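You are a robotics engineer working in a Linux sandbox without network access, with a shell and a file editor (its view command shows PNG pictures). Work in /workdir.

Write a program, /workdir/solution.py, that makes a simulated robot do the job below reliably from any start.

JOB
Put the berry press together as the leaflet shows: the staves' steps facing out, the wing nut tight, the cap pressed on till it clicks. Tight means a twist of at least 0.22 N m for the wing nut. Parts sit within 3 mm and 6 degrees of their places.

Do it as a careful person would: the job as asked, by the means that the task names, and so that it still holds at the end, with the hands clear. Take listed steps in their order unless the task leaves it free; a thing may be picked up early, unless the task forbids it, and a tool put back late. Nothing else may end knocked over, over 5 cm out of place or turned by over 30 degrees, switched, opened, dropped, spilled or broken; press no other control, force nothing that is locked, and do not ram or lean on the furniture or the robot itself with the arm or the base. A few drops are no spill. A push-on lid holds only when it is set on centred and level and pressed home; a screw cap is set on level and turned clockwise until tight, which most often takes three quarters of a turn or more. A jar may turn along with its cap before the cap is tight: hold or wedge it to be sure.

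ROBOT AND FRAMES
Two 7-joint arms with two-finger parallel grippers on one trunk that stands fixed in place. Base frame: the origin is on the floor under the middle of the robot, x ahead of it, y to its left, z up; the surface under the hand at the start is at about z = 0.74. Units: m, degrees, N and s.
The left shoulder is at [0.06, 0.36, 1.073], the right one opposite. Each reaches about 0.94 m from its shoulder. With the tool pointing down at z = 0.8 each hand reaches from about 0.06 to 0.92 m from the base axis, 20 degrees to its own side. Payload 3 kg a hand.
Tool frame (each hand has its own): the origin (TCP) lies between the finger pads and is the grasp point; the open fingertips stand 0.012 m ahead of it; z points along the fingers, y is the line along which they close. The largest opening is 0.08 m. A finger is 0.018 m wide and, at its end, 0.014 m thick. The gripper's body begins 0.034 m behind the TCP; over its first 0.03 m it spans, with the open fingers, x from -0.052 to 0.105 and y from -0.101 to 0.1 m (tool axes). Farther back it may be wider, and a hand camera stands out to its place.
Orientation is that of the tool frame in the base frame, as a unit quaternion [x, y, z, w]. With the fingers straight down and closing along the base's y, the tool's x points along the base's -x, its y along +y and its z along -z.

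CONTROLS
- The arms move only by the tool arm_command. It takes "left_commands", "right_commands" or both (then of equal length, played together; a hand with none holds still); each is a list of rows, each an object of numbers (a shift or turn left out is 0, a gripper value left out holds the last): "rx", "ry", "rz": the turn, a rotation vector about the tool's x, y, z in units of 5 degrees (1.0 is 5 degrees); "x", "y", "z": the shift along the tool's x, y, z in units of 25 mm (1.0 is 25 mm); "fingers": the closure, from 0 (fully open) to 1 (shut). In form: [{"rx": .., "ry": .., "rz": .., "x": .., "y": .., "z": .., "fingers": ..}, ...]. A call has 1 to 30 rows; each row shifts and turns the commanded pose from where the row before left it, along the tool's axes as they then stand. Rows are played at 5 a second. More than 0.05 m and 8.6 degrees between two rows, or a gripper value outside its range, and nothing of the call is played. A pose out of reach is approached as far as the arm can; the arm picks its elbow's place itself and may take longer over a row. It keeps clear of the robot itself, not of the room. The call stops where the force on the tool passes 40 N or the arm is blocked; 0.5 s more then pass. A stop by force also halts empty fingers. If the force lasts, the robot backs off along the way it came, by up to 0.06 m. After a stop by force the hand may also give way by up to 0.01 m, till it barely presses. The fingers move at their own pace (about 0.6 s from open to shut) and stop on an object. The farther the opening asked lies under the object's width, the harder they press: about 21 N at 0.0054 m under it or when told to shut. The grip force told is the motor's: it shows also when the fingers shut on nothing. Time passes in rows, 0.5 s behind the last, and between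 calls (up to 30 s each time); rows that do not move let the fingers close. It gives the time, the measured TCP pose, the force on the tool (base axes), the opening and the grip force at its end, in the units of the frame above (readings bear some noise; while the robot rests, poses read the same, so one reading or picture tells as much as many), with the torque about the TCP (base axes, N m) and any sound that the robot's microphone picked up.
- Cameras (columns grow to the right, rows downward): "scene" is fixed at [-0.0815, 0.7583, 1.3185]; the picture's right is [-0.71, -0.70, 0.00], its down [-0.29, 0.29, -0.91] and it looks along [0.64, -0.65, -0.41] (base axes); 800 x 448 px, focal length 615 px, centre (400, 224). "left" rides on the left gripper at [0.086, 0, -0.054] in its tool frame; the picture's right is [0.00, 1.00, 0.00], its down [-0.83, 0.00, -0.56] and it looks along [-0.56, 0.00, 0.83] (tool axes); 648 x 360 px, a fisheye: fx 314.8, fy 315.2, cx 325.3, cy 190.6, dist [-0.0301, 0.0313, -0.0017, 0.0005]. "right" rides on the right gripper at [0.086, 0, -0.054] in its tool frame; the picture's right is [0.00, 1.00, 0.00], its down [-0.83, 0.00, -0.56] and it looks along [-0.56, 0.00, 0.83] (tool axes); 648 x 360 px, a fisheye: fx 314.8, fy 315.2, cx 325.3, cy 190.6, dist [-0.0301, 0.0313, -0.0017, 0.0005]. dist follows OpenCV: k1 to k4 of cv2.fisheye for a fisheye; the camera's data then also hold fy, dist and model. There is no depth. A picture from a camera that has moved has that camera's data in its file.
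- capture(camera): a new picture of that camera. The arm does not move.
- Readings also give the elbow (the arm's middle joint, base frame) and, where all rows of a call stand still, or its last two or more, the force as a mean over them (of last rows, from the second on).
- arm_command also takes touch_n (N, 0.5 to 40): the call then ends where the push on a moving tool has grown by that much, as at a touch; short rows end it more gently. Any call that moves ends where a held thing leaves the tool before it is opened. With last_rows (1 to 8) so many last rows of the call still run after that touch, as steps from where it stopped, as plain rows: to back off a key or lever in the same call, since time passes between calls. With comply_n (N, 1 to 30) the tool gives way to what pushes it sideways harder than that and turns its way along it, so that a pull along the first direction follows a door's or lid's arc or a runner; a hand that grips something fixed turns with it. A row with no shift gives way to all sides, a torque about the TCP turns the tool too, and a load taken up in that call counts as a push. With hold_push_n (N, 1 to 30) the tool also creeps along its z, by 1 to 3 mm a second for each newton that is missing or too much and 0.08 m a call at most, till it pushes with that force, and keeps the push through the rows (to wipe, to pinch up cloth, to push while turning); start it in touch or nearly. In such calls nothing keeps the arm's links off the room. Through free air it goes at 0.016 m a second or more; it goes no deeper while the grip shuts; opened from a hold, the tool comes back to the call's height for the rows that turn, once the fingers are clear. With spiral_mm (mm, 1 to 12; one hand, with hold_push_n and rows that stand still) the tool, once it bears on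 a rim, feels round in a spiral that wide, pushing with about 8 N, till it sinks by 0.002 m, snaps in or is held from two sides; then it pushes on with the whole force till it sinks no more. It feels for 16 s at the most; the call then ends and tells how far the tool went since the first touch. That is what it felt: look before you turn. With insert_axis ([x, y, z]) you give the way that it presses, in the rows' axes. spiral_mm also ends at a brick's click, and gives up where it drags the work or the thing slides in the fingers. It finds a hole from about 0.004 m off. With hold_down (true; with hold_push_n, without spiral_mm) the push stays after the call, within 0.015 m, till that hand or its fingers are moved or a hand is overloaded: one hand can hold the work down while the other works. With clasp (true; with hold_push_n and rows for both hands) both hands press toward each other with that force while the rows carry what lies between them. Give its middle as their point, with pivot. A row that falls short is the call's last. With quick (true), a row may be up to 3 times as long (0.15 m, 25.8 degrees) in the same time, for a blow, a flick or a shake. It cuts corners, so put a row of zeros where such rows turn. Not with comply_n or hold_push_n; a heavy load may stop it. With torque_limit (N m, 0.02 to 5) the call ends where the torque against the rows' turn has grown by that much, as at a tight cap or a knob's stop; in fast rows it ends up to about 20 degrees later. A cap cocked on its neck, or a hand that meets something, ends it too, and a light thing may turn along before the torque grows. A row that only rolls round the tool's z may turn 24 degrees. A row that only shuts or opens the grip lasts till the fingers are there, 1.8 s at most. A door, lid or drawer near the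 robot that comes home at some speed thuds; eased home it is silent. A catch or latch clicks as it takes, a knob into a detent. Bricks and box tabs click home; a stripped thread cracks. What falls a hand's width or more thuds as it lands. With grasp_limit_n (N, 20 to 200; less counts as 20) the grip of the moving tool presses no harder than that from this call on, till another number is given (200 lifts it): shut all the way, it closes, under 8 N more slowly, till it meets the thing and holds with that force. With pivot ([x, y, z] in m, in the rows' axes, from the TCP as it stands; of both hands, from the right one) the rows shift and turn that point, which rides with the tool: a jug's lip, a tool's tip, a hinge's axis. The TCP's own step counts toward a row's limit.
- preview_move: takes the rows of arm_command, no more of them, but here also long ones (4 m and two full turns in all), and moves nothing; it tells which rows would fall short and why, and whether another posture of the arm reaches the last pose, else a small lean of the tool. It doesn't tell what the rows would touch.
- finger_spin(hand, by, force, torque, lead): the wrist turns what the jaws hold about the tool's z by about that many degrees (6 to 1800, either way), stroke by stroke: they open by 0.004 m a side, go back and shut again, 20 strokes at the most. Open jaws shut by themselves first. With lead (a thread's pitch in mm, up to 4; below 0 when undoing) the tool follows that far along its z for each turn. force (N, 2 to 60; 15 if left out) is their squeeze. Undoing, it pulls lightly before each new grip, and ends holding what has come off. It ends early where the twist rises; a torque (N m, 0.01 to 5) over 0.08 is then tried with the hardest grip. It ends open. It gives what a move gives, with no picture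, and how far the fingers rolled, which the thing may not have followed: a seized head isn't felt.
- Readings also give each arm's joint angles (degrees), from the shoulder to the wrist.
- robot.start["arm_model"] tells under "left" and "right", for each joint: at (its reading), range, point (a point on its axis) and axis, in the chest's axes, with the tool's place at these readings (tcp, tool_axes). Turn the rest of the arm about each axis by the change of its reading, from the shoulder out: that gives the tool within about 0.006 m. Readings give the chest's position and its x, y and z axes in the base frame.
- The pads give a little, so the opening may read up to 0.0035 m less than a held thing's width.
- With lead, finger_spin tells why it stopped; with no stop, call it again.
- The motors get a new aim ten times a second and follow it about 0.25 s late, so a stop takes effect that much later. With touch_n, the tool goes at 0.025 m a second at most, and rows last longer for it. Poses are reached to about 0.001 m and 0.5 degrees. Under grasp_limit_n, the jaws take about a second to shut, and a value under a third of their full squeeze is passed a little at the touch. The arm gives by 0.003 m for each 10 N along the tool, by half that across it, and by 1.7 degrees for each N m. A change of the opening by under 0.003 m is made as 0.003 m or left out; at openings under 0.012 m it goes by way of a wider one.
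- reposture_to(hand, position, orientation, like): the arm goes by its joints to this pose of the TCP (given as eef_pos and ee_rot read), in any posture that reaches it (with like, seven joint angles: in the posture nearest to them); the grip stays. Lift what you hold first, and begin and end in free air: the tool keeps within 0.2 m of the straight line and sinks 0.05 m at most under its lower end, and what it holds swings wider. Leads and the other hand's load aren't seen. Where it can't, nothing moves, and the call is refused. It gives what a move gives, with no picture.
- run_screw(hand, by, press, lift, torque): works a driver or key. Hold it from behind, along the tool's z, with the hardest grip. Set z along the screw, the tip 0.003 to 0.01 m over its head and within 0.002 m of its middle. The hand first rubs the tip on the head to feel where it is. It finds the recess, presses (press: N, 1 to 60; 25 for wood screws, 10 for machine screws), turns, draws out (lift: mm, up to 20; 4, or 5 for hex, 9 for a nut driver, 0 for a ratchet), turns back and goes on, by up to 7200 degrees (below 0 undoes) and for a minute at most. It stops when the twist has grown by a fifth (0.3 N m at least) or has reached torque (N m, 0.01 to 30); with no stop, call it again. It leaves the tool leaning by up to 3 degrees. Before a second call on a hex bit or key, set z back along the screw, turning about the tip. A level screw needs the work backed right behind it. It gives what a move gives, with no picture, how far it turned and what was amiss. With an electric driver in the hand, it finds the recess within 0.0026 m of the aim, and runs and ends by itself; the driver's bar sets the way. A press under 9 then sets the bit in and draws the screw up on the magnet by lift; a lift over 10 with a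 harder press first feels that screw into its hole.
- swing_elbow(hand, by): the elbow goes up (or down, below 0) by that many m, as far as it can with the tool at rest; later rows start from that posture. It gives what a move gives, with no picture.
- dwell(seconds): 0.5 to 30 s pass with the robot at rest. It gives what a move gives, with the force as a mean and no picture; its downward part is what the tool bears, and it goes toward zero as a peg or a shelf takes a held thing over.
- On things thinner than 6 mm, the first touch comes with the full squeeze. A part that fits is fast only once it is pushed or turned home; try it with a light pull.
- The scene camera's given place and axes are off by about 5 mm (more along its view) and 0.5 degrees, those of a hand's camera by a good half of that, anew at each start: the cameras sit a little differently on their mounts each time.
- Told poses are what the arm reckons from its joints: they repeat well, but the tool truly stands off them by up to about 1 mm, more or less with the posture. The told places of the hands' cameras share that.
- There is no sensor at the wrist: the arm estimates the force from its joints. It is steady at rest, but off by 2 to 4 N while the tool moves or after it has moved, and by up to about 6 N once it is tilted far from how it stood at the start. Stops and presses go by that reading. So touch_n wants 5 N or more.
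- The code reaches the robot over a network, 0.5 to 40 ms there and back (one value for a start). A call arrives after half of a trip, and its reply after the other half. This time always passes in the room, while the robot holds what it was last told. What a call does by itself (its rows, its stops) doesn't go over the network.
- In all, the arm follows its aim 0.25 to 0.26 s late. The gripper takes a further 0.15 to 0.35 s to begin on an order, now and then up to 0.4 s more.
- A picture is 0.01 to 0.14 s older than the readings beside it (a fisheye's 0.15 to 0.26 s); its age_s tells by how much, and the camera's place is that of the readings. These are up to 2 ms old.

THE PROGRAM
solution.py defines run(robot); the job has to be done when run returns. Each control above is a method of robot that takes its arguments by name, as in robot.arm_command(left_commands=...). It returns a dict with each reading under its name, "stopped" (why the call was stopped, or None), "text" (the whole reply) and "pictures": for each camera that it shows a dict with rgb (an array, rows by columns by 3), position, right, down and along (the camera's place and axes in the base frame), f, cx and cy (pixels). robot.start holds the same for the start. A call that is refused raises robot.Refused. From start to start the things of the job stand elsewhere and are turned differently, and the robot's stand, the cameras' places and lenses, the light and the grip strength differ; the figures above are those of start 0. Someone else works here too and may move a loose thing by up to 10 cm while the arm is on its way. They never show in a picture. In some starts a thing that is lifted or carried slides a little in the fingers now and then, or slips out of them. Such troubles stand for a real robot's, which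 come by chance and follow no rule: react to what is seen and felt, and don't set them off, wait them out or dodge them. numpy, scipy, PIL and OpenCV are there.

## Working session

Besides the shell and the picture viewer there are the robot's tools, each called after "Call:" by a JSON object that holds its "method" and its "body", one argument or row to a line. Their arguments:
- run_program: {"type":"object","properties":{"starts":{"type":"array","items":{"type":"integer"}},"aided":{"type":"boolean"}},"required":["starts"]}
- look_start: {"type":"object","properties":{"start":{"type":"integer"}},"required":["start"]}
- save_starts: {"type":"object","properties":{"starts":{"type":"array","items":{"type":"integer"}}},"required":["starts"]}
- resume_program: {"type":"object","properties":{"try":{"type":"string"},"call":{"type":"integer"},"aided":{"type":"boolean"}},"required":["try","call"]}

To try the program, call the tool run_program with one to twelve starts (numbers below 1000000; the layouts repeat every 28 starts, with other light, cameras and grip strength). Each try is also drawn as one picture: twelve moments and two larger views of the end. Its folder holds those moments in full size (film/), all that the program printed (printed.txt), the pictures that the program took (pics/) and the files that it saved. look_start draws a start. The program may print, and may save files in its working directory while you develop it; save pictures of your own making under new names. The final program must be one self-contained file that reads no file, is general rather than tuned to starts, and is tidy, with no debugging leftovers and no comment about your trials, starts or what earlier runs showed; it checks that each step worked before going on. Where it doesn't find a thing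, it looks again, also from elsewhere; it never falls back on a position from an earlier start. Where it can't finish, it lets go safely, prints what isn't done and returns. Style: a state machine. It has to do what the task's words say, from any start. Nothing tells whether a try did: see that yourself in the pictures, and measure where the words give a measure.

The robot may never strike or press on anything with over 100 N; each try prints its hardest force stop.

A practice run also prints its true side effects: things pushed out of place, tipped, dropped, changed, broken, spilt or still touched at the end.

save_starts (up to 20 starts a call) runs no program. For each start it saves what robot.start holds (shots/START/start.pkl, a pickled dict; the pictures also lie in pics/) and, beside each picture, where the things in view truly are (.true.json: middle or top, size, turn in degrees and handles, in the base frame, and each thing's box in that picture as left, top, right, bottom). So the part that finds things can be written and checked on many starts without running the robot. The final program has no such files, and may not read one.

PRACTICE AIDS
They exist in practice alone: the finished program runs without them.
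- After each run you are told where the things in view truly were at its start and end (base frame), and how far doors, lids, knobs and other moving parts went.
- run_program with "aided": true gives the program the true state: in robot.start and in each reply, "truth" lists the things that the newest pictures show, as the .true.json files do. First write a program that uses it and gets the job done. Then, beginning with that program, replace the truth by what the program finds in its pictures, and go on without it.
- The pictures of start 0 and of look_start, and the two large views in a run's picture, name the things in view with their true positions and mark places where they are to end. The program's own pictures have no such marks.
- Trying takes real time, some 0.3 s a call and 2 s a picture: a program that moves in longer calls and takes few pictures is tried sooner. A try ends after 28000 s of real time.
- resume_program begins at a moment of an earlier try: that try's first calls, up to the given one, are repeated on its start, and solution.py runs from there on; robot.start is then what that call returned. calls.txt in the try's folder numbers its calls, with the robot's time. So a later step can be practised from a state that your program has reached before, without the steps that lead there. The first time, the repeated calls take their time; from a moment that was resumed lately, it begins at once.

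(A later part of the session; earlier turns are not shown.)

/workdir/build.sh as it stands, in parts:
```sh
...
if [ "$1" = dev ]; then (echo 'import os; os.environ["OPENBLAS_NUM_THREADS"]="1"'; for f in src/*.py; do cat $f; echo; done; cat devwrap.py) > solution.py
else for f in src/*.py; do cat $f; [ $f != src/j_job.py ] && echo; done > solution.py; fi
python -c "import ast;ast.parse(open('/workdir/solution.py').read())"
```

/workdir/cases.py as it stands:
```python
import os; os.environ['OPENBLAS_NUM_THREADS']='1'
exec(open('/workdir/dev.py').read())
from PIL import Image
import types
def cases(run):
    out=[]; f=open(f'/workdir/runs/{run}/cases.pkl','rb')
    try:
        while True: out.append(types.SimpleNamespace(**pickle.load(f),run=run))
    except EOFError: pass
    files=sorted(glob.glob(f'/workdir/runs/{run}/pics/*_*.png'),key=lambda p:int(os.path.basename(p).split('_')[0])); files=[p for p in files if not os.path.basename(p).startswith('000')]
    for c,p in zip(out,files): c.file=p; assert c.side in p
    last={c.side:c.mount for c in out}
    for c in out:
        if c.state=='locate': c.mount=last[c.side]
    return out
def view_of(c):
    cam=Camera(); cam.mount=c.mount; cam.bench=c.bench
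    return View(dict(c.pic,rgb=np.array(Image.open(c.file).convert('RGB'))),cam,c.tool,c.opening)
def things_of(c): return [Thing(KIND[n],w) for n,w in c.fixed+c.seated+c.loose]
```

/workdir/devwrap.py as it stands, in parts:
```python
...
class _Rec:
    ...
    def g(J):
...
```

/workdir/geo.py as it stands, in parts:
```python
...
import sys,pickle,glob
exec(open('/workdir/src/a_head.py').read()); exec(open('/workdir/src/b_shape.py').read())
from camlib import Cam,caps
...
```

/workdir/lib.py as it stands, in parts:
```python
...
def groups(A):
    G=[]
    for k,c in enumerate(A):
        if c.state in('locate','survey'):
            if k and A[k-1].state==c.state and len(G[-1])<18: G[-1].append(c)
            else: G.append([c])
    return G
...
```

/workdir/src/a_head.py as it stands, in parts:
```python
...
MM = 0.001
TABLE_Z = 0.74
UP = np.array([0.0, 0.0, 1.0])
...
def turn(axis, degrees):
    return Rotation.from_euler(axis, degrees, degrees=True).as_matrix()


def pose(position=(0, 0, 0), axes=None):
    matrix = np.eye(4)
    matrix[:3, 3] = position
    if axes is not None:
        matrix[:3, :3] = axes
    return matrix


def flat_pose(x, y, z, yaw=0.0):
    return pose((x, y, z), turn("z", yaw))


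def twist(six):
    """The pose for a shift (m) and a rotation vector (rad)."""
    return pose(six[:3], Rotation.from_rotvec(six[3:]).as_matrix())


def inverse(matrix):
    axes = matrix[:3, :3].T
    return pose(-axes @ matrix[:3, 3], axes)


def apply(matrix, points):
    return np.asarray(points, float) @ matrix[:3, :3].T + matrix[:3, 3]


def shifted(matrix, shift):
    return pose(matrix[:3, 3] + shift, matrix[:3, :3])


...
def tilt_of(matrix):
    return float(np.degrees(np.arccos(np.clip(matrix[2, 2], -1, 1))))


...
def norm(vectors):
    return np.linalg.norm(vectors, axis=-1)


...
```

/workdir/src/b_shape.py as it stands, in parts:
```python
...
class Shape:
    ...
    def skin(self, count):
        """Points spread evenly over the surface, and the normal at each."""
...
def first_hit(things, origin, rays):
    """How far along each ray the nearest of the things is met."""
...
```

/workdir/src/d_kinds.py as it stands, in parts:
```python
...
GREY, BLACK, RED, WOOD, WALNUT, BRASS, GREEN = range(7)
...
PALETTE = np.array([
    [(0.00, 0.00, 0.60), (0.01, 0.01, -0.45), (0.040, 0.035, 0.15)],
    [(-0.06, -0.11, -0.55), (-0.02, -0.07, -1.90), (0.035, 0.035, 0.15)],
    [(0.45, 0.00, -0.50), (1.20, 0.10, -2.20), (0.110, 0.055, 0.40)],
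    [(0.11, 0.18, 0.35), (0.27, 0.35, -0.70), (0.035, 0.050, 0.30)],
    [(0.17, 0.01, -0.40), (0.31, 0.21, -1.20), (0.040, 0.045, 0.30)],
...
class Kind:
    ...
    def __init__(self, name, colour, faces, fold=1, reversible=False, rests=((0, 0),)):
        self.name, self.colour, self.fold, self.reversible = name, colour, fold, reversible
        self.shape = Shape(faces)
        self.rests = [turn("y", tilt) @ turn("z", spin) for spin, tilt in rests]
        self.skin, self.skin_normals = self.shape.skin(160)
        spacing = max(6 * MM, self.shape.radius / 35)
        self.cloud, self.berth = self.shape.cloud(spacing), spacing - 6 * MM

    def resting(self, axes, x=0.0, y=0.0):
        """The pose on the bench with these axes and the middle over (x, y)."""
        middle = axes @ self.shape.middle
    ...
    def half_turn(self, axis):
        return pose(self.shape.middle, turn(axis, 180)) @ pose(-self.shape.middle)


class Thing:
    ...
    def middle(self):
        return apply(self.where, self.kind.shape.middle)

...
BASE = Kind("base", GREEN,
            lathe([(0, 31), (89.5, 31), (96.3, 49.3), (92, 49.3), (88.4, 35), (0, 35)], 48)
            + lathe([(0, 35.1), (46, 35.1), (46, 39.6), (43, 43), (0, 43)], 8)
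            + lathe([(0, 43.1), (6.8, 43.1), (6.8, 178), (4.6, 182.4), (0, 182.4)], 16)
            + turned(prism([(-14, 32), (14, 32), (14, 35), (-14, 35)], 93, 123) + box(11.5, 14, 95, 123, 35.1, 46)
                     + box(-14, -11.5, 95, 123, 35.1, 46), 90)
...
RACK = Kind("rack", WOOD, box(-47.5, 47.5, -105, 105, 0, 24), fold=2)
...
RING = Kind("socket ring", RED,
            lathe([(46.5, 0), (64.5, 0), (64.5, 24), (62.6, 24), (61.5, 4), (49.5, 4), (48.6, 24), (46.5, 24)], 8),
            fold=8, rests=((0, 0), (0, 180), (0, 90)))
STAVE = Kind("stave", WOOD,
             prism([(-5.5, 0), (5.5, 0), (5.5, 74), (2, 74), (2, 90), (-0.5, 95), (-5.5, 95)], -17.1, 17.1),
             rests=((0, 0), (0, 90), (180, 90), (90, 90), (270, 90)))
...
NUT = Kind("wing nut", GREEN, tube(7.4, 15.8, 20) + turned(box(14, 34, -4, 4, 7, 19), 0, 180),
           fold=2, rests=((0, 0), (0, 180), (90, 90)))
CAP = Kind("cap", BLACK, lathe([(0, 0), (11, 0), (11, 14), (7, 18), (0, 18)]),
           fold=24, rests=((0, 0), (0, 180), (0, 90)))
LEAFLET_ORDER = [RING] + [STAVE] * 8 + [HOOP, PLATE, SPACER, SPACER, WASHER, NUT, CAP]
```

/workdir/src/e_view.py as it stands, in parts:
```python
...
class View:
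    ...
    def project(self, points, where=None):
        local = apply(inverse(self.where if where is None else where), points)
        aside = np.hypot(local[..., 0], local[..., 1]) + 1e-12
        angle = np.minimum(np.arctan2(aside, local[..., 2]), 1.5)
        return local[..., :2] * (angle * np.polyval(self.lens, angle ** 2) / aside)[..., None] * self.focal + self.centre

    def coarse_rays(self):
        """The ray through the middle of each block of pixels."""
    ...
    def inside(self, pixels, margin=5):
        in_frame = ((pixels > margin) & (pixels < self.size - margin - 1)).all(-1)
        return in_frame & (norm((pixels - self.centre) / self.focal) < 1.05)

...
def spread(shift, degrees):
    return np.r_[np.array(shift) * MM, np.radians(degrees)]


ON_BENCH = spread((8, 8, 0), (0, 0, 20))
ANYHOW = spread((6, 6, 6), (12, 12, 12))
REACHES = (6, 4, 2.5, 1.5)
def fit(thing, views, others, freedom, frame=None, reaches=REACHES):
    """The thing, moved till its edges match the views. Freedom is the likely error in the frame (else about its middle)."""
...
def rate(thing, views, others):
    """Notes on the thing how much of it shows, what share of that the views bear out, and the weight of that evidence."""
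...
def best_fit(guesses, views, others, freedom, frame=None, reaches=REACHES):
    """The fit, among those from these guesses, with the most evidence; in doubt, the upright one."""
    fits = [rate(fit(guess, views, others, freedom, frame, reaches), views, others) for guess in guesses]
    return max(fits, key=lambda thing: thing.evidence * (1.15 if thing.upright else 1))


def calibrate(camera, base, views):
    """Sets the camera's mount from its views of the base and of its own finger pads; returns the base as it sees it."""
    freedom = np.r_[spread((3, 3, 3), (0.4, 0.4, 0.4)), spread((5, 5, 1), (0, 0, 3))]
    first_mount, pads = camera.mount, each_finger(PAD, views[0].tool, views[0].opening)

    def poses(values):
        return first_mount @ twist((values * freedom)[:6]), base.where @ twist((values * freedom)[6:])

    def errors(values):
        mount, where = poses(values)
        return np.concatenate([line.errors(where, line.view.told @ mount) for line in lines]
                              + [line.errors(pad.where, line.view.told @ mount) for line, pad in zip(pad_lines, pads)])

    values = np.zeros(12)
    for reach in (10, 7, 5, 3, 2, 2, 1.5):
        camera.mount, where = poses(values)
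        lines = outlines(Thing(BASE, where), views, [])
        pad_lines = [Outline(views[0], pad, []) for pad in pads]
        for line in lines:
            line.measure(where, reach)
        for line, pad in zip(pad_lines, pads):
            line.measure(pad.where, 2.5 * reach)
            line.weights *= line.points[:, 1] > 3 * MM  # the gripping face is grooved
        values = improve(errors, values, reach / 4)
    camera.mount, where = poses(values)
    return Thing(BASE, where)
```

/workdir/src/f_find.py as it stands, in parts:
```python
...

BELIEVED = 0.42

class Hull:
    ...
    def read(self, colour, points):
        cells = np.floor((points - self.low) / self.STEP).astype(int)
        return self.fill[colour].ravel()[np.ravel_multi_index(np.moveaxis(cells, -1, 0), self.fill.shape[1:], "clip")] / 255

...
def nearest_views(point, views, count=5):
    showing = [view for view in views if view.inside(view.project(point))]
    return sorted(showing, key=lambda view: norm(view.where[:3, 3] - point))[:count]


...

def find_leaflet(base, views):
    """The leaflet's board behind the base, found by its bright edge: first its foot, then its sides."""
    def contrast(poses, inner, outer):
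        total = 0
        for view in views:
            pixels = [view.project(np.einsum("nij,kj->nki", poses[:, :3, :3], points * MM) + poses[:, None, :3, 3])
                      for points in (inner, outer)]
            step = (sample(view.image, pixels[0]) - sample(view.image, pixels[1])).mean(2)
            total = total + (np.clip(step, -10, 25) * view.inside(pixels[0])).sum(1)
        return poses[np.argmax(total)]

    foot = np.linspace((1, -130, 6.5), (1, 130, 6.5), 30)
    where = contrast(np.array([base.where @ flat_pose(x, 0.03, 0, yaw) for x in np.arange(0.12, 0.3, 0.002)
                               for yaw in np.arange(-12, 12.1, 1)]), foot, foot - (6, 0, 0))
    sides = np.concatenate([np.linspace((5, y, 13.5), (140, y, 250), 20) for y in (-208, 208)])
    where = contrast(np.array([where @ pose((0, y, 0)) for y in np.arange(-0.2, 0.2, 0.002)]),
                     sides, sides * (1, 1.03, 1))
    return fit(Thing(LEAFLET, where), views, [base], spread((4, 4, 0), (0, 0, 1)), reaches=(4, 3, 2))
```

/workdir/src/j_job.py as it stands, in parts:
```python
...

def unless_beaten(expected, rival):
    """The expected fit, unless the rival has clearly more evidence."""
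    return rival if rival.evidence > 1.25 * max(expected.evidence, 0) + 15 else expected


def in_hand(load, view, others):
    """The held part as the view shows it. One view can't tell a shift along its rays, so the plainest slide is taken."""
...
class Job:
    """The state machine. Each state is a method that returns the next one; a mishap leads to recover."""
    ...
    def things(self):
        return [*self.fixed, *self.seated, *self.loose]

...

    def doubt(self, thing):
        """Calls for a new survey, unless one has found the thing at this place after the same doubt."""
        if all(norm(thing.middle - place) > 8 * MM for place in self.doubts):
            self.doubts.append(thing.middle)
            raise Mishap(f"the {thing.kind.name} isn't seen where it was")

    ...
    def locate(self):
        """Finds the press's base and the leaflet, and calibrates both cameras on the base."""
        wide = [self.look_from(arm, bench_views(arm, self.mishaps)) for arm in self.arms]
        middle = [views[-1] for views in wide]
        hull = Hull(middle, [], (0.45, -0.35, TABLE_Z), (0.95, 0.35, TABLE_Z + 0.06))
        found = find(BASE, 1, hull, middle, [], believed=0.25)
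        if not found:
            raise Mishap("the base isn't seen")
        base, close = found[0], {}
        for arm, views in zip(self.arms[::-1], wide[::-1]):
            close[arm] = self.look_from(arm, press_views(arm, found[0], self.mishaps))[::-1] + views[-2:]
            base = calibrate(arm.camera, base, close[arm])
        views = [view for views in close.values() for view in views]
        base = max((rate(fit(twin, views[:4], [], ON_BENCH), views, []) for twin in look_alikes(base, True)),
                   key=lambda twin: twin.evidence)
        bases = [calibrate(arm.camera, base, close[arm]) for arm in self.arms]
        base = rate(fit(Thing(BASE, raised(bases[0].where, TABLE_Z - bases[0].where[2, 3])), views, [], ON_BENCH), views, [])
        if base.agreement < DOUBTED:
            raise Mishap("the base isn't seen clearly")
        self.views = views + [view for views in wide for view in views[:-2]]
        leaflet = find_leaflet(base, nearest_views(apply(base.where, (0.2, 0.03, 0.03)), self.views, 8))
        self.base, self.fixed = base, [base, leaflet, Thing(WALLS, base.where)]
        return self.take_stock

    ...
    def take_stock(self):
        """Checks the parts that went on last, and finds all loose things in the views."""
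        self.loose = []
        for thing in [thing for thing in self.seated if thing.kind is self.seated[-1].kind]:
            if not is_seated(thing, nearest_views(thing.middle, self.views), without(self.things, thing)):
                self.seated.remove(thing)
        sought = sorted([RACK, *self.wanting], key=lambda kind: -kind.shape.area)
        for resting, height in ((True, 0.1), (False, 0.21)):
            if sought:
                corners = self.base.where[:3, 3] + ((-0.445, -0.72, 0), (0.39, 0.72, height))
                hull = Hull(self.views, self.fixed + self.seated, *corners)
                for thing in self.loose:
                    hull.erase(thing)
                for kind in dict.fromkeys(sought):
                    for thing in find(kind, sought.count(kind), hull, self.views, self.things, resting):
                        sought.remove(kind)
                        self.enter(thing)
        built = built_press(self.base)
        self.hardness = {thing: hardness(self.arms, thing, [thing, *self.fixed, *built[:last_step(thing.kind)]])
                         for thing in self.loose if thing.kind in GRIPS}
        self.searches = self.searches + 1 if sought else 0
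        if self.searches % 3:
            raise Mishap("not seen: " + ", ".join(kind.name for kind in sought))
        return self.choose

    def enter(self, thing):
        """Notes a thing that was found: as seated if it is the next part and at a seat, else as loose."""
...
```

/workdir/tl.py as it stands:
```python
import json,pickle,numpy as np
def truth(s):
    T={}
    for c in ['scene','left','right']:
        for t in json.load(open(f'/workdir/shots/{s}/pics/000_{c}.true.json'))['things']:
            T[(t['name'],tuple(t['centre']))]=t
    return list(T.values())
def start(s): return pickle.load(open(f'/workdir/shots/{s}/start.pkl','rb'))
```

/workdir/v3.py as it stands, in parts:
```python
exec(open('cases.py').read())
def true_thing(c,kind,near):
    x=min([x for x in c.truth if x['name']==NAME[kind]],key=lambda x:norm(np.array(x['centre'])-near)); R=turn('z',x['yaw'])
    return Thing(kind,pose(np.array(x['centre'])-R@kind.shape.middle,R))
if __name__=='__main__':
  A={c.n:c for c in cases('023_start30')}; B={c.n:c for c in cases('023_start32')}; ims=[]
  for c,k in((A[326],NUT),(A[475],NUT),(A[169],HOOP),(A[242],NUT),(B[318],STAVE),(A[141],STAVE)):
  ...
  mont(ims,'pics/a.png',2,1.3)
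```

Call:
{"method": "run_program", "body": {
  "starts": [38,50,42,44,28],
  "aided": true
}}

```text
start 38: the program ran to its end; ended at 447 s after 220 calls; force stops 0; side effects: berry cap on the floor; picture: runs/026_start38/film.png
truly, at the start (base frame, m): socket ring middle [0.439, -0.005, 0.752], turned -116.0 degrees; oak stave middle [0.623, 0.165, 0.787], turned 123.0 degrees; oak stave middle [0.807, 0.283, 0.787], turned 10.0 degrees; oak stave middle [0.637, 0.477, 0.787], turned -23.0 degrees; oak stave middle [0.559, 0.087, 0.787], turned -106.0 degrees; oak stave middle [0.889, 0.392, 0.787], turned 164.0 degrees; oak stave middle [0.808, 0.122, 0.787], turned -132.0 degrees; oak stave middle [0.762, -0.054, 0.787], turned -13.0 degrees; oak stave middle [0.831, 0.002, 0.787], turned -115.0 degrees; top hoop middle [0.828, -0.255, 0.749], turned -11.0 degrees; pressing plate middle [0.603, 0.341, 0.766], turned -5.0 degrees; spacer block middle [0.412, 0.288, 0.752], turned -72.0 degrees; spacer block middle [0.743, 0.485, 0.752], turned 33.0 degrees; thrust washer middle [0.571, -0.3, 0.744], turned -121.0 degrees; wing nut middle [0.489, -0.266, 0.75], turned -76.0 degrees; spindle cap middle [0.425, -0.376, 0.749], turned -54.0 degrees
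truly, at the end (base frame, m):

start 50: the program ran to its end; ended at 443 s after 218 calls; force stops 0; side effects: none; picture: runs/026_start50/film.png
truly, at the start (base frame, m): socket ring middle [0.446, -0.179, 0.752], turned -114.0 degrees; oak stave middle [0.459, 0.162, 0.787], turned -89.0 degrees; oak stave middle [0.814, -0.033, 0.787], turned -172.0 degrees; oak stave middle [0.481, 0.202, 0.787], turned -136.0 degrees; oak stave middle [0.826, 0.066, 0.787], turned -33.0 degrees; oak stave middle [0.82, 0.122, 0.787], turned -98.0 degrees; oak stave middle [0.497, 0.353, 0.787], turned -175.0 degrees; oak stave middle [0.766, 0.42, 0.787], turned 12.0 degrees; oak stave middle [0.59, 0.356, 0.787], turned 53.0 degrees; top hoop middle [0.889, -0.323, 0.749], turned 169.0 degrees; pressing plate middle [0.59, 0.202, 0.766], turned 111.0 degrees; spacer block middle [0.877, 0.349, 0.752], turned -155.0 degrees; spacer block middle [0.583, 0.474, 0.752], turned -142.0 degrees; thrust washer middle [0.534, -0.328, 0.744], turned -167.0 degrees; wing nut middle [0.685, -0.248, 0.75], turned 175.0 degrees; spindle cap middle [0.663, -0.352, 0.749], turned 7.0 degrees
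truly, at the end (base frame, m): socket ring middle [0.429, -0.163, 0.752], turned -113.0 degrees; oak stave middle [0.409, 0.156, 0.745], turned 180.0 degrees; oak stave middle [0.79, -0.172, 0.745], turned -86.0 degrees; oak stave middle [0.495, 0.16, 0.757], turned -133.0 degrees; oak stave middle [0.86, 0.152, 0.757], turned -3.0 degrees; oak stave middle [0.811, 0.169, 0.745], turned 97.0 degrees; oak stave middle [0.458, 0.293, 0.757], turned 132.0 degrees; oak stave middle [0.715, 0.544, 0.745], turned 120.0 degrees; oak stave middle [0.537, 0.455, 0.745], turned -36.0 degrees; top hoop middle [0.882, -0.386, 0.749], turned 171.0 degrees; pressing plate middle [0.595, 0.253, 0.766], turned 109.0 degrees; spacer block middle [0.873, 0.358, 0.752], turned -161.0 degrees; spacer block middle [0.485, 0.407, 0.752], turned 58.0 degrees; thrust washer middle [0.508, -0.313, 0.744], turned -165.0 degrees; wing nut middle [0.683, -0.194, 0.75], turned -114.0 degrees; spindle cap middle [0.609, -0.447, 0.751], turned -36.0 degrees

start 42: the program crashed; ended at 129 s after 62 calls; force stops 0; side effects: none; picture: runs/026_start42/film.png
truly, at the start (base frame, m): socket ring middle [0.552, -0.203, 0.752], turned -144.0 degrees; oak stave middle [0.712, 0.463, 0.787], turned -3.0 degrees; oak stave middle [0.892, 0.282, 0.787], turned 176.0 degrees; oak stave middle [0.783, 0.403, 0.787], turned 49.0 degrees; oak stave middle [0.532, -0.057, 0.787], turned -4.0 degrees; oak stave middle [0.793, 0.038, 0.787], turned 65.0 degrees; oak stave middle [0.907, 0.349, 0.787], turned 74.0 degrees; oak stave middle [0.857, -0.102, 0.787], turned -56.0 degrees; oak stave middle [0.69, -0.184, 0.787], turned 12.0 degrees; top hoop middle [0.834, -0.351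, 0.749], turned -172.0 degrees; pressing plate middle [0.525, 0.27, 0.766], turned -124.0 degrees; spacer block middle [0.635, 0.194, 0.752], turned 19.0 degrees; spacer block middle [0.654, 0.325, 0.752], turned 22.0 degrees; thrust washer middle [0.705, -0.517, 0.744], turned -75.0 degrees; wing nut middle [0.671, -0.432, 0.75], turned 27.0 degrees; spindle cap middle [0.643, -0.352, 0.749], turned -82.0 degrees
truly, at the end (base frame, m): socket ring middle [0.552, -0.203, 0.752], turned -144.0 degrees; oak stave middle [0.712, 0.463, 0.787], turned -3.0 degrees; oak stave middle [0.894, 0.291, 0.788], turned 174.0 degrees; oak stave middle [0.783, 0.403, 0.787], turned 49.0 degrees; oak stave middle [0.532, -0.057, 0.787], turned -4.0 degrees; oak stave middle [0.793, 0.038, 0.787], turned 65.0 degrees; oak stave middle [0.965, 0.362, 0.745], turned -179.0 degrees; oak stave middle [0.857, -0.102, 0.787], turned -56.0 degrees; oak stave middle [0.69, -0.184, 0.787], turned 12.0 degrees; top hoop middle [0.834, -0.351, 0.749], turned -172.0 degrees; pressing plate middle [0.525, 0.27, 0.766], turned -124.0 degrees; spacer block middle [0.635, 0.194, 0.752], turned 19.0 degrees; spacer block middle [0.654, 0.325, 0.752], turned 22.0 degrees; thrust washer middle [0.705, -0.517, 0.744], turned -75.0 degrees; wing nut middle [0.671, -0.432, 0.75], turned 27.0 degrees; spindle cap middle [0.643, -0.352, 0.749], turned -82.0 degrees
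Traceback (most recent call last):
  File "solution.py", line 1872, in run
    J.survey()
    ~~~~~~~~^^
  File "solution.py", line 1836, in g
    try: r=f(J)
           ~^^^
  File "solution.py", line 1480, in survey
    self.views += self.look_from(arm, poses)
                  ~~~~~~~~~~~~~~^^^^^^^^^^^^
  File "solution.py", line 1440, in look_from
    raise Mishap("there is no place to look from")
<run_path>.Mishap: there is no place to look from

start 44: the program ran to its end; ended at 460 s after 225 calls; force stops 0; side effects: none; picture: runs/026_start44/film.png
truly, at the start (base frame, m): socket ring middle [0.44, -0.28, 0.752], turned 22.0 degrees; oak stave middle [0.873, 0.231, 0.787], turned 146.0 degrees; oak stave middle [0.386, 0.137, 0.787], turned 15.0 degrees; oak stave middle [0.619, 0.268, 0.787], turned -111.0 degrees; oak stave middle [0.555, 0.077, 0.787], turned 164.0 degrees; oak stave middle [0.833, 0.087, 0.787], turned -98.0 degrees; oak stave middle [0.642, 0.065, 0.787], turned -3.0 degrees; oak stave middle [0.765, -0.013, 0.787], turned 120.0 degrees; oak stave middle [0.847, -0.098, 0.787], turned -13.0 degrees; top hoop middle [0.758, -0.324, 0.749], turned -17.0 degrees; pressing plate middle [0.517, -0.031, 0.766], turned 36.0 degrees; spacer block middle [0.676, 0.386, 0.752], turned -112.0 degrees; spacer block middle [0.611, 0.167, 0.752], turned 90.0 degrees; thrust washer middle [0.462, -0.407, 0.744], turned 124.0 degrees; wing nut middle [0.629, -0.597, 0.75], turned -16.0 degrees; spindle cap middle [0.785, -0.481, 0.749], turned -153.0 degrees
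truly, at the end (base frame, m): socket ring middle [0.528, -0.311, 0.752], turned 11.0 degrees; oak stave middle [0.815, 0.147, 0.757], turned 155.0 degrees; oak stave middle [0.428, 0.025, 0.745], turned -129.0 degrees; oak stave middle [0.654, 0.212, 0.757], turned 0.0 degrees; oak stave middle [0.642, 0.088, 0.745], turned 56.0 degrees; oak stave middle [0.772, 0.098, 0.769], turned 168.0 degrees; oak stave middle [0.583, -0.019, 0.745], turned -89.0 degrees; oak stave middle [0.822, 0.029, 0.745], turned -152.0 degrees; oak stave middle [0.812, -0.228, 0.757], turned 9.0 degrees; top hoop middle [0.731, -0.314, 0.749], turned -9.0 degrees; pressing plate middle [0.444, -0.046, 0.771], turned 69.0 degrees; spacer block middle [0.675, 0.461, 0.752], turned -103.0 degrees; spacer block middle [0.61, 0.175, 0.752], turned 92.0 degrees; thrust washer middle [0.459, -0.393, 0.744], turned 114.0 degrees; wing nut middle [0.749, -0.576, 0.75], turned 152.0 degrees; spindle cap middle [0.727, -0.419, 0.749], turned -26.0 degrees

start 28: the program ran to its end; ended at 411 s after 211 calls; force stops 0; side effects: none; picture: runs/026_start28/film.png
truly, at the start (base frame, m): socket ring middle [0.56, -0.305, 0.752], turned -166.0 degrees; oak stave middle [0.667, 0.504, 0.787], turned -9.0 degrees; oak stave middle [0.522, 0.37, 0.787], turned 137.0 degrees; oak stave middle [0.607, 0.316, 0.787], turned -87.0 degrees; oak stave middle [0.44, 0.362, 0.787], turned 178.0 degrees; oak stave middle [0.762, 0.141, 0.787], turned 115.0 degrees; oak stave middle [0.82, 0.226, 0.787], turned -51.0 degrees; oak stave middle [0.558, 0.087, 0.787], turned -135.0 degrees; oak stave middle [0.833, 0.298, 0.787], turned 135.0 degrees; top hoop middle [0.756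, -0.132, 0.749], turned -64.0 degrees; pressing plate middle [0.616, 0.23, 0.766], turned -90.0 degrees; spacer block middle [0.483, 0.221, 0.752], turned -73.0 degrees; spacer block middle [0.621, 0.408, 0.752], turned 150.0 degrees; thrust washer middle [0.772, -0.328, 0.744], turned -21.0 degrees; wing nut middle [0.826, -0.42, 0.75], turned -157.0 degrees; spindle cap middle [0.53, -0.018, 0.749], turned -145.0 degrees
truly, at the end (base frame, m): socket ring middle [0.551, -0.312, 0.752], turned -166.0 degrees; oak stave middle [0.659, 0.511, 0.788], turned -6.0 degrees; oak stave middle [0.571, 0.414, 0.757], turned 177.0 degrees; oak stave middle [0.65, 0.38, 0.758], turned -179.0 degrees; oak stave middle [0.431, 0.245, 0.745], turned -116.0 degrees; oak stave middle [0.862, 0.182, 0.756], turned 10.0 degrees; oak stave middle [0.827, 0.181, 0.745], turned -151.0 degrees; oak stave middle [0.441, 0.162, 0.757], turned -130.0 degrees; oak stave middle [0.904, 0.372, 0.757], turned 134.0 degrees; top hoop middle [0.778, -0.164, 0.749], turned -70.0 degrees; pressing plate middle [0.683, 0.175, 0.778], turned 158.0 degrees; spacer block middle [0.484, 0.253, 0.752], turned -52.0 degrees; spacer block middle [0.62, 0.41, 0.752], turned 149.0 degrees; thrust washer middle [0.763, -0.344, 0.744], turned -30.0 degrees; wing nut middle [0.714, -0.43, 0.756], turned 111.0 degrees; spindle cap middle [0.553, -0.093, 0.749], turned -141.0 degrees
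```

```bash
cd /workdir && tail -4 runs/026_start42/log.txt | cut -c1-200; python rec.py 026_start42 57 62 | cut -c1-200; cat t11.py; cat > t16.py <<'E'
exec(open('lib.py').read())
def stock(run,k=-1,show=False):
    C=cases(run); G=groups(C)[k]; c=G[-1]
    J=Job(types.SimpleNamespace(start=tl.start(0))); K=things_of(c); J.base=K[0]; J.fixed=K[:3]; J.seated=K[3:3+len(c.seated)]; J.views=[view_of(g) for g in G]
    global hardness; hardness=lambda *a:0
    T=list({(x['name'],tuple(np.round(x['centre'],2))):x for g in G for x in g.truth}.values()); t0=time.time()
    try: J.take_stock()
    except Mishap as m: print(m)
    print(run,round(time.time()-t0,1),'s'); used=set()
    for t in J.loose:
        if t.kind is RACK: print(f' rack{t.agreement:.2f}',end=''); continue
        x=min([x for x in T if x['name']==NAME[t.kind]],key=lambda x:norm(np.array(x['centre'])-t.middle),default=None)
        if x is None: print(' GHOST',t.kind.name,t.middle*1000,t.agreement); continue
        e=norm(t.middle-x['centre'])*1000; dt=tilt_of(t.where)-x['tilt']
        if t.kind.reversible: dt=min(abs(dt),abs(180-tilt_of(t.where)-x['tilt']))
        bad=e>3 or abs(dt)>4
        print(f" {t.kind.name[:4]}{t.agreement:.2f}"+(f"/t{x['tilt']}" if x['tilt'] else '')+('' if t.on_bench else 'N')+(f"[BAD e{e:.0f} dt{dt:.0f} {np.array(x['centre'])*1000}]" if bad else ''),end='')
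        used.add(id(x))
    print()
    for x in T:
        if id(x) not in used and x['name'] in NAME.values() and all(norm(s.middle-x['centre'])>.005 for s in J.things): print('  MISSED',x['name'],x['centre'],x['tilt'])
    return J
if __name__=='__main__':
    for r in sys.argv[1:]: stock(*r.split(':')[:1],*map(int,r.split(':')[1:]))
E
(python t16.py 026_start38 026_start50 024_start50:1 > o1.txt 2>&1 &); python t16.py 026_start44 026_start28; sleep 15; cat o1.txt
```

```text
skip there is no clear way
approach #62 t128.9 FAILED Mishap there is no clear way
skip there is no clear way
survey #62 t128.9 FAILED Mishap there is no place to look from
57 l 117.6 3 {}  [898.7 291.5 922.5] yaw-5 lean10.2 op 0.0334 F [1.1, 0.5, 2.6] Tz -0.11 [ 5 72 -1 25  2 71  0]  
58 l 119.0 1 {} 0.48250000000000004 [898.6 291.3 922.3] yaw-5 lean10.2 op 0.0414 F [0.4, 1.1, 1.2] Tz -0.13 [ 5 72 -1 25  2 71 -1]  thud
59 l 121.2 1 {} 0.38250000000000006 [898.6 291.3 922.3] yaw-5 lean10.2 op 0.0495 F [0.3, 1.0, 1.2] Tz -0.14 [ 5 72 -1 25  2 71 -1]  
60 l 124.3 1 {} 0.28125 [898.6 291.3 922.3] yaw-5 lean10.2 op 0.0575 F [0.4, 1.0, 1.2] Tz -0.14 [ 5 72 -1 25  2 71 -1]  
61 l 126.9 1 {} 0.18125000000000002 [898.6 291.3 922.3] yaw-5 lean10.2 op 0.0653 F [0.4, 1.0, 1.2] Tz -0.14 [ 5 72 -1 25  2 71 -1]  
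62 l 128.9 1 {} 0.08374999999999999 [898.6 291.3 922.3] yaw-5 lean10.2 op 0.0734 F [0.4, 1.0, 1.2] Tz -0.13 [ 5 72 -1 25  2 71 -1]  
# take_stock on every recorded survey of a run
exec(open('v3.py').read().split("if __name__")[0])
import tl
def groups(A):
    G=[]
    for k,c in enumerate(A):
        if c.state in('locate','survey'):
            if k and A[k-1].state==c.state and len(G[-1])<18: G[-1].append(c)
            else: G.append([c])
    return G
def stock(A,C):
    V=[view_of(c) for c in C]; T=list({(x['name'],tuple(np.round(x['centre'],2))):x for c in C for x in c.truth}.values()); t0=time.time()
    J=Job(types.SimpleNamespace(start=tl.start(0))); J.fixed=[Thing(KIND[n],w) for n,w in A[-1].fixed]; J.base=J.fixed[0]; J.views=V
    J.seated=[Thing(KIND[n],w) for n,w in C[-1].seated]; n0=len(J.seated)
    try: J.take_stock()
    except Mishap as m: print(m,end=' ')
    out=[]
    for f in J.loose:
        if f.kind is RACK: continue
        e,dy,dt=terr(f,T); out.append(f'{f.agreement:.2f}'+(f' {f.kind.name}!e{e} y{dy:.0f} t{dt:.0f}' if norm(e)>3 or abs(dy)>3 or abs(dt)>3 else ''))
    print(C[-1].n,len(C),f'seated {n0}->{len(J.seated)}',' '.join(out),round(time.time()-t0),flush=True); return J
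if __name__=='__main__':
    A=cases(sys.argv[1]); G=groups(A)
    for k in (map(int,sys.argv[2:]) if sys.argv[2:] else range(len(G))): stock(A,G[k])
026_start44 25.7 s
 rack0.53 sock0.63 pres0.45/t7[BAD e6 dt-7 [444. -46. 771.]] top 0.75 stav0.76/t90 stav0.60/t90 stav0.79/t90 stav0.73/t90 stav0.77/t90 stav0.81/t90 spac0.68 spac0.70 wing0.74 wash0.73 cap0.85/t180 stav0.77/t76N stav0.44/t90N[BAD e85 dt0 [815. 147. 757.]]
  MISSED oak stave [0.772, 0.098, 0.769] 90
026_start28 22.5 s
 rack0.51 sock0.58 top 0.67 stav0.69 stav0.71/t90 stav0.77/t90 stav0.83/t90 stav0.67/t90 stav0.74/t90 stav0.43/t77[BAD e14 dt13 [650. 380. 758.]] stav0.53/t90[BAD e13 dt0 [862. 182. 756.]] spac0.70 spac0.73 wing0.55/t90 wash0.74 cap0.78 pres0.72/t18N
not seen: cap
026_start38 20.8 s
 rack0.60 GHOST socket ring [403.7 -10.9 752. ] 0.6521404465309425
 GHOST pressing plate [623.  320.9 766. ] 0.8665489686095538
 GHOST top hoop [ 865.9 -294.8  749. ] 0.7433417345486876
 GHOST stave [825.9 111.6 787.5] 0.6758913740471473
 GHOST stave [860.2 -78.1 745.5] 0.7602306839495285
 GHOST stave [645.2 434.4 757.1] 0.8510674796791047
 GHOST stave [534.5  86.4 745.5] 0.8298243138045464
 GHOST stave [810.1 176.9 745.5] 0.7889153588144089
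 GHOST stave [748.9 -34.8 745.5] 0.7736176773272243
 GHOST stave [460.3 101.8 745.5] 0.8497954151808005
 GHOST stave [909.6 473.2 757.1] 0.8350322972900822
 GHOST spacer [466.6 249.8 752. ] 0.7336405518972084
 GHOST spacer [738.  480.1 752. ] 0.7411934678563843
 GHOST wing nut [ 430.8 -403.6  750. ] 0.704090503412284
 GHOST washer [ 615.9 -289.7  744. ] 0.8008687994926521

026_start50 10.6 s
 rack0.64 sock0.56 pres0.85 top 0.71 stav0.78/t90 stav0.77/t90 stav0.80/t90 stav0.85/t90 stav0.74/t90 stav0.74/t90 stav0.77/t90 stav0.79/t90 spac0.70 spac0.74/t180 wing0.72/t180 wash0.75 cap0.72/t90
024_start50 8.0 s
 rack0.64 pres0.79 top 0.70 stav0.71 stav0.67 stav0.72 stav0.72 stav0.75 stav0.70 stav0.73 stav0.46/t49[BAD e5 dt-49 [869. 118. 783.]] spac0.67 spac0.73 wing0.71 wash0.77 cap0.58
```

```bash
cd /workdir && cat > v7.py <<'E'
exec(open('lib.py').read())
ims=[]
for run,p in (('026_start44',(.79,.12,.76)),('026_start28',(.65,.38,.758)),('026_start28',(.862,.182,.756))):
    G=groups(cases(run))[-1]; V=nearest_views(np.array(p),[view_of(g) for g in G],4); row=[]
    for v in V:
        c=v.project(np.array(p)); im=cv2.getRectSubPix(v.image.clip(0,255).astype(np.uint8),(160,130),tuple(c)); row.append(cv2.resize(im,None,fx=2,fy=2,interpolation=cv2.INTER_CUBIC))
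    ims.append(np.hstack(row))
Image.fromarray(np.vstack(ims)).save('pics/a.png')
E
python v7.py
```

```text
(no output)
```

View /workdir/pics/a.png

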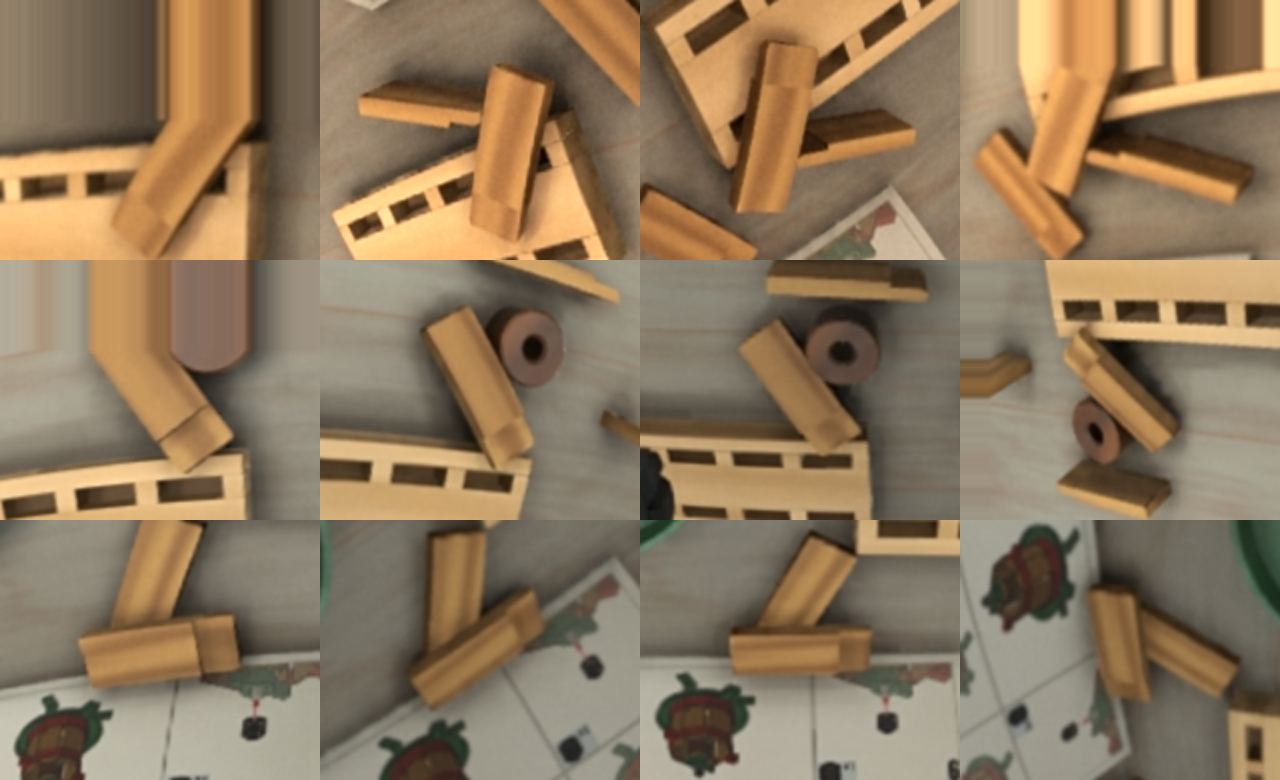

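```bash
cd /workdir && cp -r src src_024 && python - <<'E'
def sub(f,a,b):
    s=open(f).read(); assert s.count(a)==1,(f,a,s.count(a)); open(f,'w').write(s.replace(a,b))
f='src/f_find.py'
s=open(f).read()
head=s[:s.index('BELIEVED = 0.42')]
tail=s[s.index('def find_leaflet'):]
body='''BELIEVED, SURE = 0.42, 0.62


def colour_labels(view, rays, known):
    """The likeliest colour at each pixel. The rack is paler than the staves, and counts as bench where it is known."""
    labels = view.colours.argmax(0).astype(np.uint8)
    blocks = first_hit([thing for thing in known if thing.kind is RACK], view.where[:3, 3], rays) < np.inf
    if blocks.any():
        rack = cv2.resize(blocks.reshape(view.size[::-1] // view.COARSE).astype(np.uint8), tuple(view.size)) > 0
        warmth = cv2.GaussianBlur(np.log(view.image[..., 0] + 10) - np.log(view.image[..., 2] + 10), (0, 0), 1)
        labels[rack & (labels == WOOD) & (warmth < np.percentile(warmth[rack], 30) + 0.1)] = GREY
    return labels


class Hull:
    """A grid of cells over a region, with how well the views agree that each is filled with each colour."""

    STEP = 4 * MM

    def __init__(self, views, known, low, high):
        xs, ys, zs = (np.arange(a + self.STEP / 2, b, self.STEP) for a, b in zip(low, high))
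        self.low = np.array(low) - self.STEP
        self.fill = np.zeros((len(PALETTE), len(xs) + 2, len(ys) + 2, len(zs) + 2), np.uint8)
        sights = []
        for view in views:
            eye, rays = view.where[:3, 3], view.coarse_rays()
            depth = first_hit([*known, *view.fingers], eye, rays)
            landing = eye[0] + rays[:, 0] * (TABLE_Z - eye[2]) / np.minimum(rays[:, 2], -0.01)
            depth[landing < low[0]] = 0  # what lies past the bench's near edge may have any colour
            depth = ndimage.minimum_filter(depth.reshape(view.size[::-1] // view.COARSE), 2)
            sights.append((view, colour_labels(view, rays, known), depth))
        level = np.stack(np.meshgrid(xs, ys, [0.0], indexing="ij"), -1).reshape(-1, 3)
        for k, z in enumerate(zs, 1):
            votes = np.zeros((len(PALETTE), len(level)), np.float32)
            for view, labels, depth in sights:
                cells = np.flatnonzero(votes[GREY] < 2)
                points = level[cells] + z * UP
                pixels = view.project(points)
                seen = view.inside(pixels, 1)
                column, row = np.round(pixels[seen]).astype(int).T
                clear = norm(points[seen] - view.where[:3, 3]) < depth[row // view.COARSE, column // view.COARSE]
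                votes[labels[row, column][clear], cells[seen][clear]] += 1
            total = votes.sum(0)
            fill = (votes - 0.3 * (total - votes) - 1.5 * votes[GREY]) / (total + 0.7) * (votes[GREY] < 2)
            self.fill[:, 1:-1, 1:-1, k] = 255 * np.clip(fill, 0, 1).reshape(-1, len(xs), len(ys))

    def read(self, colour, points):
        cells = np.moveaxis(np.floor((points - self.low) / self.STEP).astype(int), -1, 0)
        return self.fill[colour].ravel()[np.ravel_multi_index(cells, self.fill.shape[1:], "clip")] / 255

    def cells(self, colour):
        return self.low + (np.argwhere(self.fill[colour] > 60) + 0.5) * self.STEP

    def erase(self, thing):
        """Takes the cells that a thing explains out of the hull."""
        cells, corners = self.cells(thing.kind.colour), thing.kind.shape.corners
        local = apply(inverse(thing.where), cells)
        explained = ((local > corners.min(0) - 5 * MM) & (local < corners.max(0) + 5 * MM)).all(1)
        self.fill[thing.kind.colour][tuple(((cells[explained] - self.low) / self.STEP).astype(int).T)] = 0

    def scores(self, kind, poses, count=None):
        """How well the kind at each pose fills the hull and leaves the space round it empty."""
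        inner, outer = (self.read(kind.colour, apply_each(poses, points[:count])) for points in (kind.core, kind.shell))
        return inner.mean(1) - 0.7 * outer.mean(1)

    def ranked(self, kind, poses):
        """The poses that score, the best first."""
        scores = np.concatenate([self.scores(kind, batch) for batch in np.array_split(poses, len(poses) // 2000 + 1)])
        return poses[np.argsort(-scores)[:np.count_nonzero(scores > 0.12)]]

    def placings(self, kind, axes, origins, most):
        """The few origins at which the kind, turned so, looks likeliest at a glance."""
        poses = np.tile(pose(axes=axes), (len(origins), 1, 1))
        poses[:, :3, 3] = origins
        return poses[np.argsort(-self.scores(kind, poses, 16))[:most]]

    def resting_guesses(self, kind):
        """Poses of the kind in each of its ways to rest on the bench."""
        cells, poses = self.cells(kind.colour), []
        step = min(15.0, np.degrees(5 * MM / kind.shape.radius))
        for rest in kind.rests:
            for yaw in np.arange(0, 360 / (kind.fold if abs(rest[2, 2]) > 0.99 else 1), step):
                axes = turn("z", yaw) @ rest
                origins, height = cells - axes @ kind.anchor, kind.resting(axes)[2, 3]
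                origins = np.unique(origins[abs(origins[:, 2] - height) <= self.STEP] * (1, 1, 0), axis=0)
                poses.append(self.placings(kind, axes, origins + height * UP, 150))
        return self.ranked(kind, np.concatenate(poses))

    def tumbled_guesses(self, kind, near=None):
        """Poses of the kind turned in any way, anywhere or near a point, each shaken till it fills the hull best."""
        cells, random = self.cells(kind.colour), np.random.default_rng(0)
        if near is not None:
            cells = cells[norm(cells - near) < kind.shape.radius]
        cells = cells[random.permutation(len(cells))[:500]]
        poses = self.ranked(kind, np.concatenate([self.placings(kind, axes, cells - axes @ kind.anchor, 4)
                                                  for axes in Rotation.random(1000, 0).as_matrix()]))[:150]
        for size in (1, 1, 0.6, 0.6, 0.4, 0.4) if len(poses) else ():
            shakes = [twist(size * spread((3, 3, 3), (7, 7, 7)) * random.normal(size=6)) for _ in range(24)]
            shaken = poses[:, None] @ pose(kind.shape.middle) @ [np.eye(4), *shakes] @ pose(-kind.shape.middle)
            poses = np.array([batch[self.scores(kind, batch).argmax()] for batch in shaken])
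        return self.ranked(kind, poses)


def look_alikes(thing):
    """The thing, and its half turns that are easily mistaken for it."""
    axes = {STAVE: "xyz", RING: "x", NUT: "x", CAP: "x"}.get(thing.kind, "")
    twins = [Thing(thing.kind, thing.where @ thing.kind.half_turn(axis)) for axis in axes]
    return [thing] + [twin for twin in twins if twin.on_bench or not thing.on_bench]


def distinct(kind, guesses, most):
    """The first few guesses that differ clearly, and the first for each way to rest."""
    chosen = []
    for guess in (Thing(kind, where) for where in guesses[:400]):
        new_rest = guess.on_bench and all(norm(thing.where[2, :3] - guess.where[2, :3]) > 0.1 for thing in chosen)
        if new_rest or (len(chosen) < most
                        and all(cKDTree(thing.corners).query(guess.corners)[0].max() > 6 * MM for thing in chosen)):
            chosen.append(guess)
    return chosen


def nearest_views(point, views, count=5):
    showing = [view for view in views if view.inside(view.project(point))]
    return sorted(showing, key=lambda view: norm(view.where[:3, 3] - point))[:count]


def best_tumbled(guesses, views, others):
    """The best fit of a thing that may lean on something."""
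    thing = best_fit(guesses, views, others, ANYHOW, reaches=(9, 6, *REACHES))
    return best_fit(look_alikes(thing), views, others, ANYHOW)


def find(kind, count, hull, views, known, resting=True, believed=BELIEVED):
    """Up to count things of a kind, besides the known ones. What rests on the bench is sought apart from what doesn't."""
    guesses, found = hull.resting_guesses(kind) if resting else hull.tumbled_guesses(kind), []
    for _ in range(count + 10):
        if len(found) == count or not len(guesses):
            break
        middles = apply_each(guesses, kind.shape.middle[None])[:, 0]
        close = norm(middles - middles[0]) < max(0.45 * kind.shape.radius, 12 * MM)
        near, others = nearest_views(middles[0], views), [*known, *found]
        if resting:
            thing = best_fit(distinct(kind, guesses[close], 5), near, others, ON_BENCH)
            thing = best_fit(look_alikes(thing), near, others, ON_BENCH)
            if kind in LEAFLET_ORDER and BELIEVED / 2 < thing.agreement < SURE:
                rivals = [thing, *distinct(kind, hull.tumbled_guesses(kind, thing.middle), 10)]
                thing = unless_beaten(thing, best_tumbled(rivals, near, others))
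        else:
            thing = best_tumbled(distinct(kind, guesses[close], 10), near, others)
        guesses = guesses[~close]
        if thing.agreement > believed and all(norm(other.middle - thing.middle) > 10 * MM for other in found):
            found.append(thing)
            hull.erase(thing)
            guesses = guesses[hull.read(kind.colour, apply_each(guesses, kind.core[:20])).mean(1) > 0.15]
    return found


'''
open(f,'w').write(head+body+tail)
sub(f,'''view.project(np.einsum("nij,kj->nki", poses[:, :3, :3], points * MM) + poses[:, None, :3, 3])
                      for points in (inner, outer)]''','''view.project(apply_each(poses, points * MM)) for points in (inner, outer)]''')
sub('src/a_head.py','''def shifted(''','''def apply_each(matrices, points):
    return points @ matrices[:, :3, :3].transpose(0, 2, 1) + matrices[:, None, :3, 3]


def shifted(''')
sub('src/d_kinds.py','''        self.skin, self.skin_normals = self.shape.skin(160)
''','''        self.skin, self.skin_normals = self.shape.skin(160)
        self.core, shell = (np.random.default_rng(0).permutation(self.skin + depth * MM * self.skin_normals)
                            for depth in (-1.5, 8))
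        self.shell = shell[cKDTree(self.shape.skin(2000)[0]).query(shell)[0] > 6 * MM]
        self.anchor = self.core[norm(self.core - self.core.mean(0)).argmin()]
''')
f='src/j_job.py'
ub='''def unless_beaten(expected, rival):
    """The expected fit, unless the rival has clearly more evidence."""
    return rival if rival.evidence > 1.25 * max(expected.evidence, 0) + 15 else expected


'''
sub(f,ub,'')
sub('src/e_view.py','def calibrate(',ub+'def calibrate(')
sub(f,'''        base = max((rate(fit(twin, views[:4], [], ON_BENCH), views, []) for twin in look_alikes(base, True)),
                   key=lambda twin: twin.evidence)
''','''        twins = [Thing(BASE, base.where @ flat_pose(0, 0, 0, yaw)) for yaw in range(0, 360, 15)]
        base = max((rate(fit(twin, views[:4], [], ON_BENCH), views, []) for twin in twins), key=lambda twin: twin.evidence)
''')
s=open(f).read(); a=s.index('        sought = sorted([RACK'); b=s.index('        built = built_press')
s=s[:a]+'''        self.loose = find(RACK, 1, self.hull(0.03), self.views, self.things)
        hull, sought = self.hull(0.21), sorted(self.wanting, key=lambda kind: -kind.shape.area) + [RACK] * (not self.loose)
        for resting, kind in itertools.product((True, False), dict.fromkeys(sought)):
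            if kind in sought and kind is not RACK:
                for thing in find(kind, sought.count(kind), hull, self.views, self.things, resting):
                    sought.remove(kind)
                    self.enter(thing)
'''+s[b:]
s=s.replace('''    def doubt(self, thing):''','''    def hull(self, height):
        """What the views show over the whole bench, besides the known things."""
        return Hull(self.views, self.things, *(self.base.where[:3, 3] + ((-0.445, -0.72, 0), (0.39, 0.72, height))))

    def doubt(self, thing):''')
open(f,'w').write(s)
E
(python t16.py 026_start50 024_start50:1 024_start38:1 > o1.txt 2>&1 &); python t16.py 026_start44 026_start28; sleep 5; cat o1.txt
```

```text
026_start44 19.8 s
 rack0.53 sock0.63 pres0.80/t7N top 0.75 stav0.76/t90 stav0.69/t90N stav0.79/t90 stav0.73/t90 stav0.77/t90 stav0.88/t90 stav0.80/t90N stav0.74/t90[BAD e17 dt0 [428.  25. 745.]] spac0.68 spac0.69 wing0.74 wash0.73 cap0.85/t180
  MISSED oak stave [0.654, 0.212, 0.757] 76
026_start28 24.9 s
 rack0.51 sock0.58 pres0.73/t18N top 0.67 stav0.69 stav0.71/t90 stav0.77/t90 stav0.83/t90 stav0.67/t90 stav0.74/t90 stav0.80/t77N stav0.78/t90N spac0.71 spac0.73 wing0.63/t90N wash0.74 cap0.78
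026_start50 17.1 s
 rack0.64 sock0.56 pres0.85 top 0.71 stav0.78/t90 stav0.77/t90 stav0.80/t90 stav0.85/t90 stav0.74/t90 stav0.74/t90 stav0.77/t90 stav0.79/t90 spac0.71 spac0.74/t180 wing0.67/t180[BAD e1 dt-180 [ 683. -194.  750.]] wash0.75 cap0.72/t90
024_start50 15.0 s
 rack0.64 pres0.79 top 0.70 stav0.71 stav0.67 stav0.72 stav0.72 stav0.75 stav0.70 stav0.74 stav0.79/t49N spac0.66 spac0.73 wing0.70 wash0.77 cap0.58
024_start38 11.9 s
 rack0.61 pres0.81 top 0.71 stav0.69 stav0.79 stav0.79/t90 spac0.78 spac0.70 wing0.74 wash0.77 cap0.67
```

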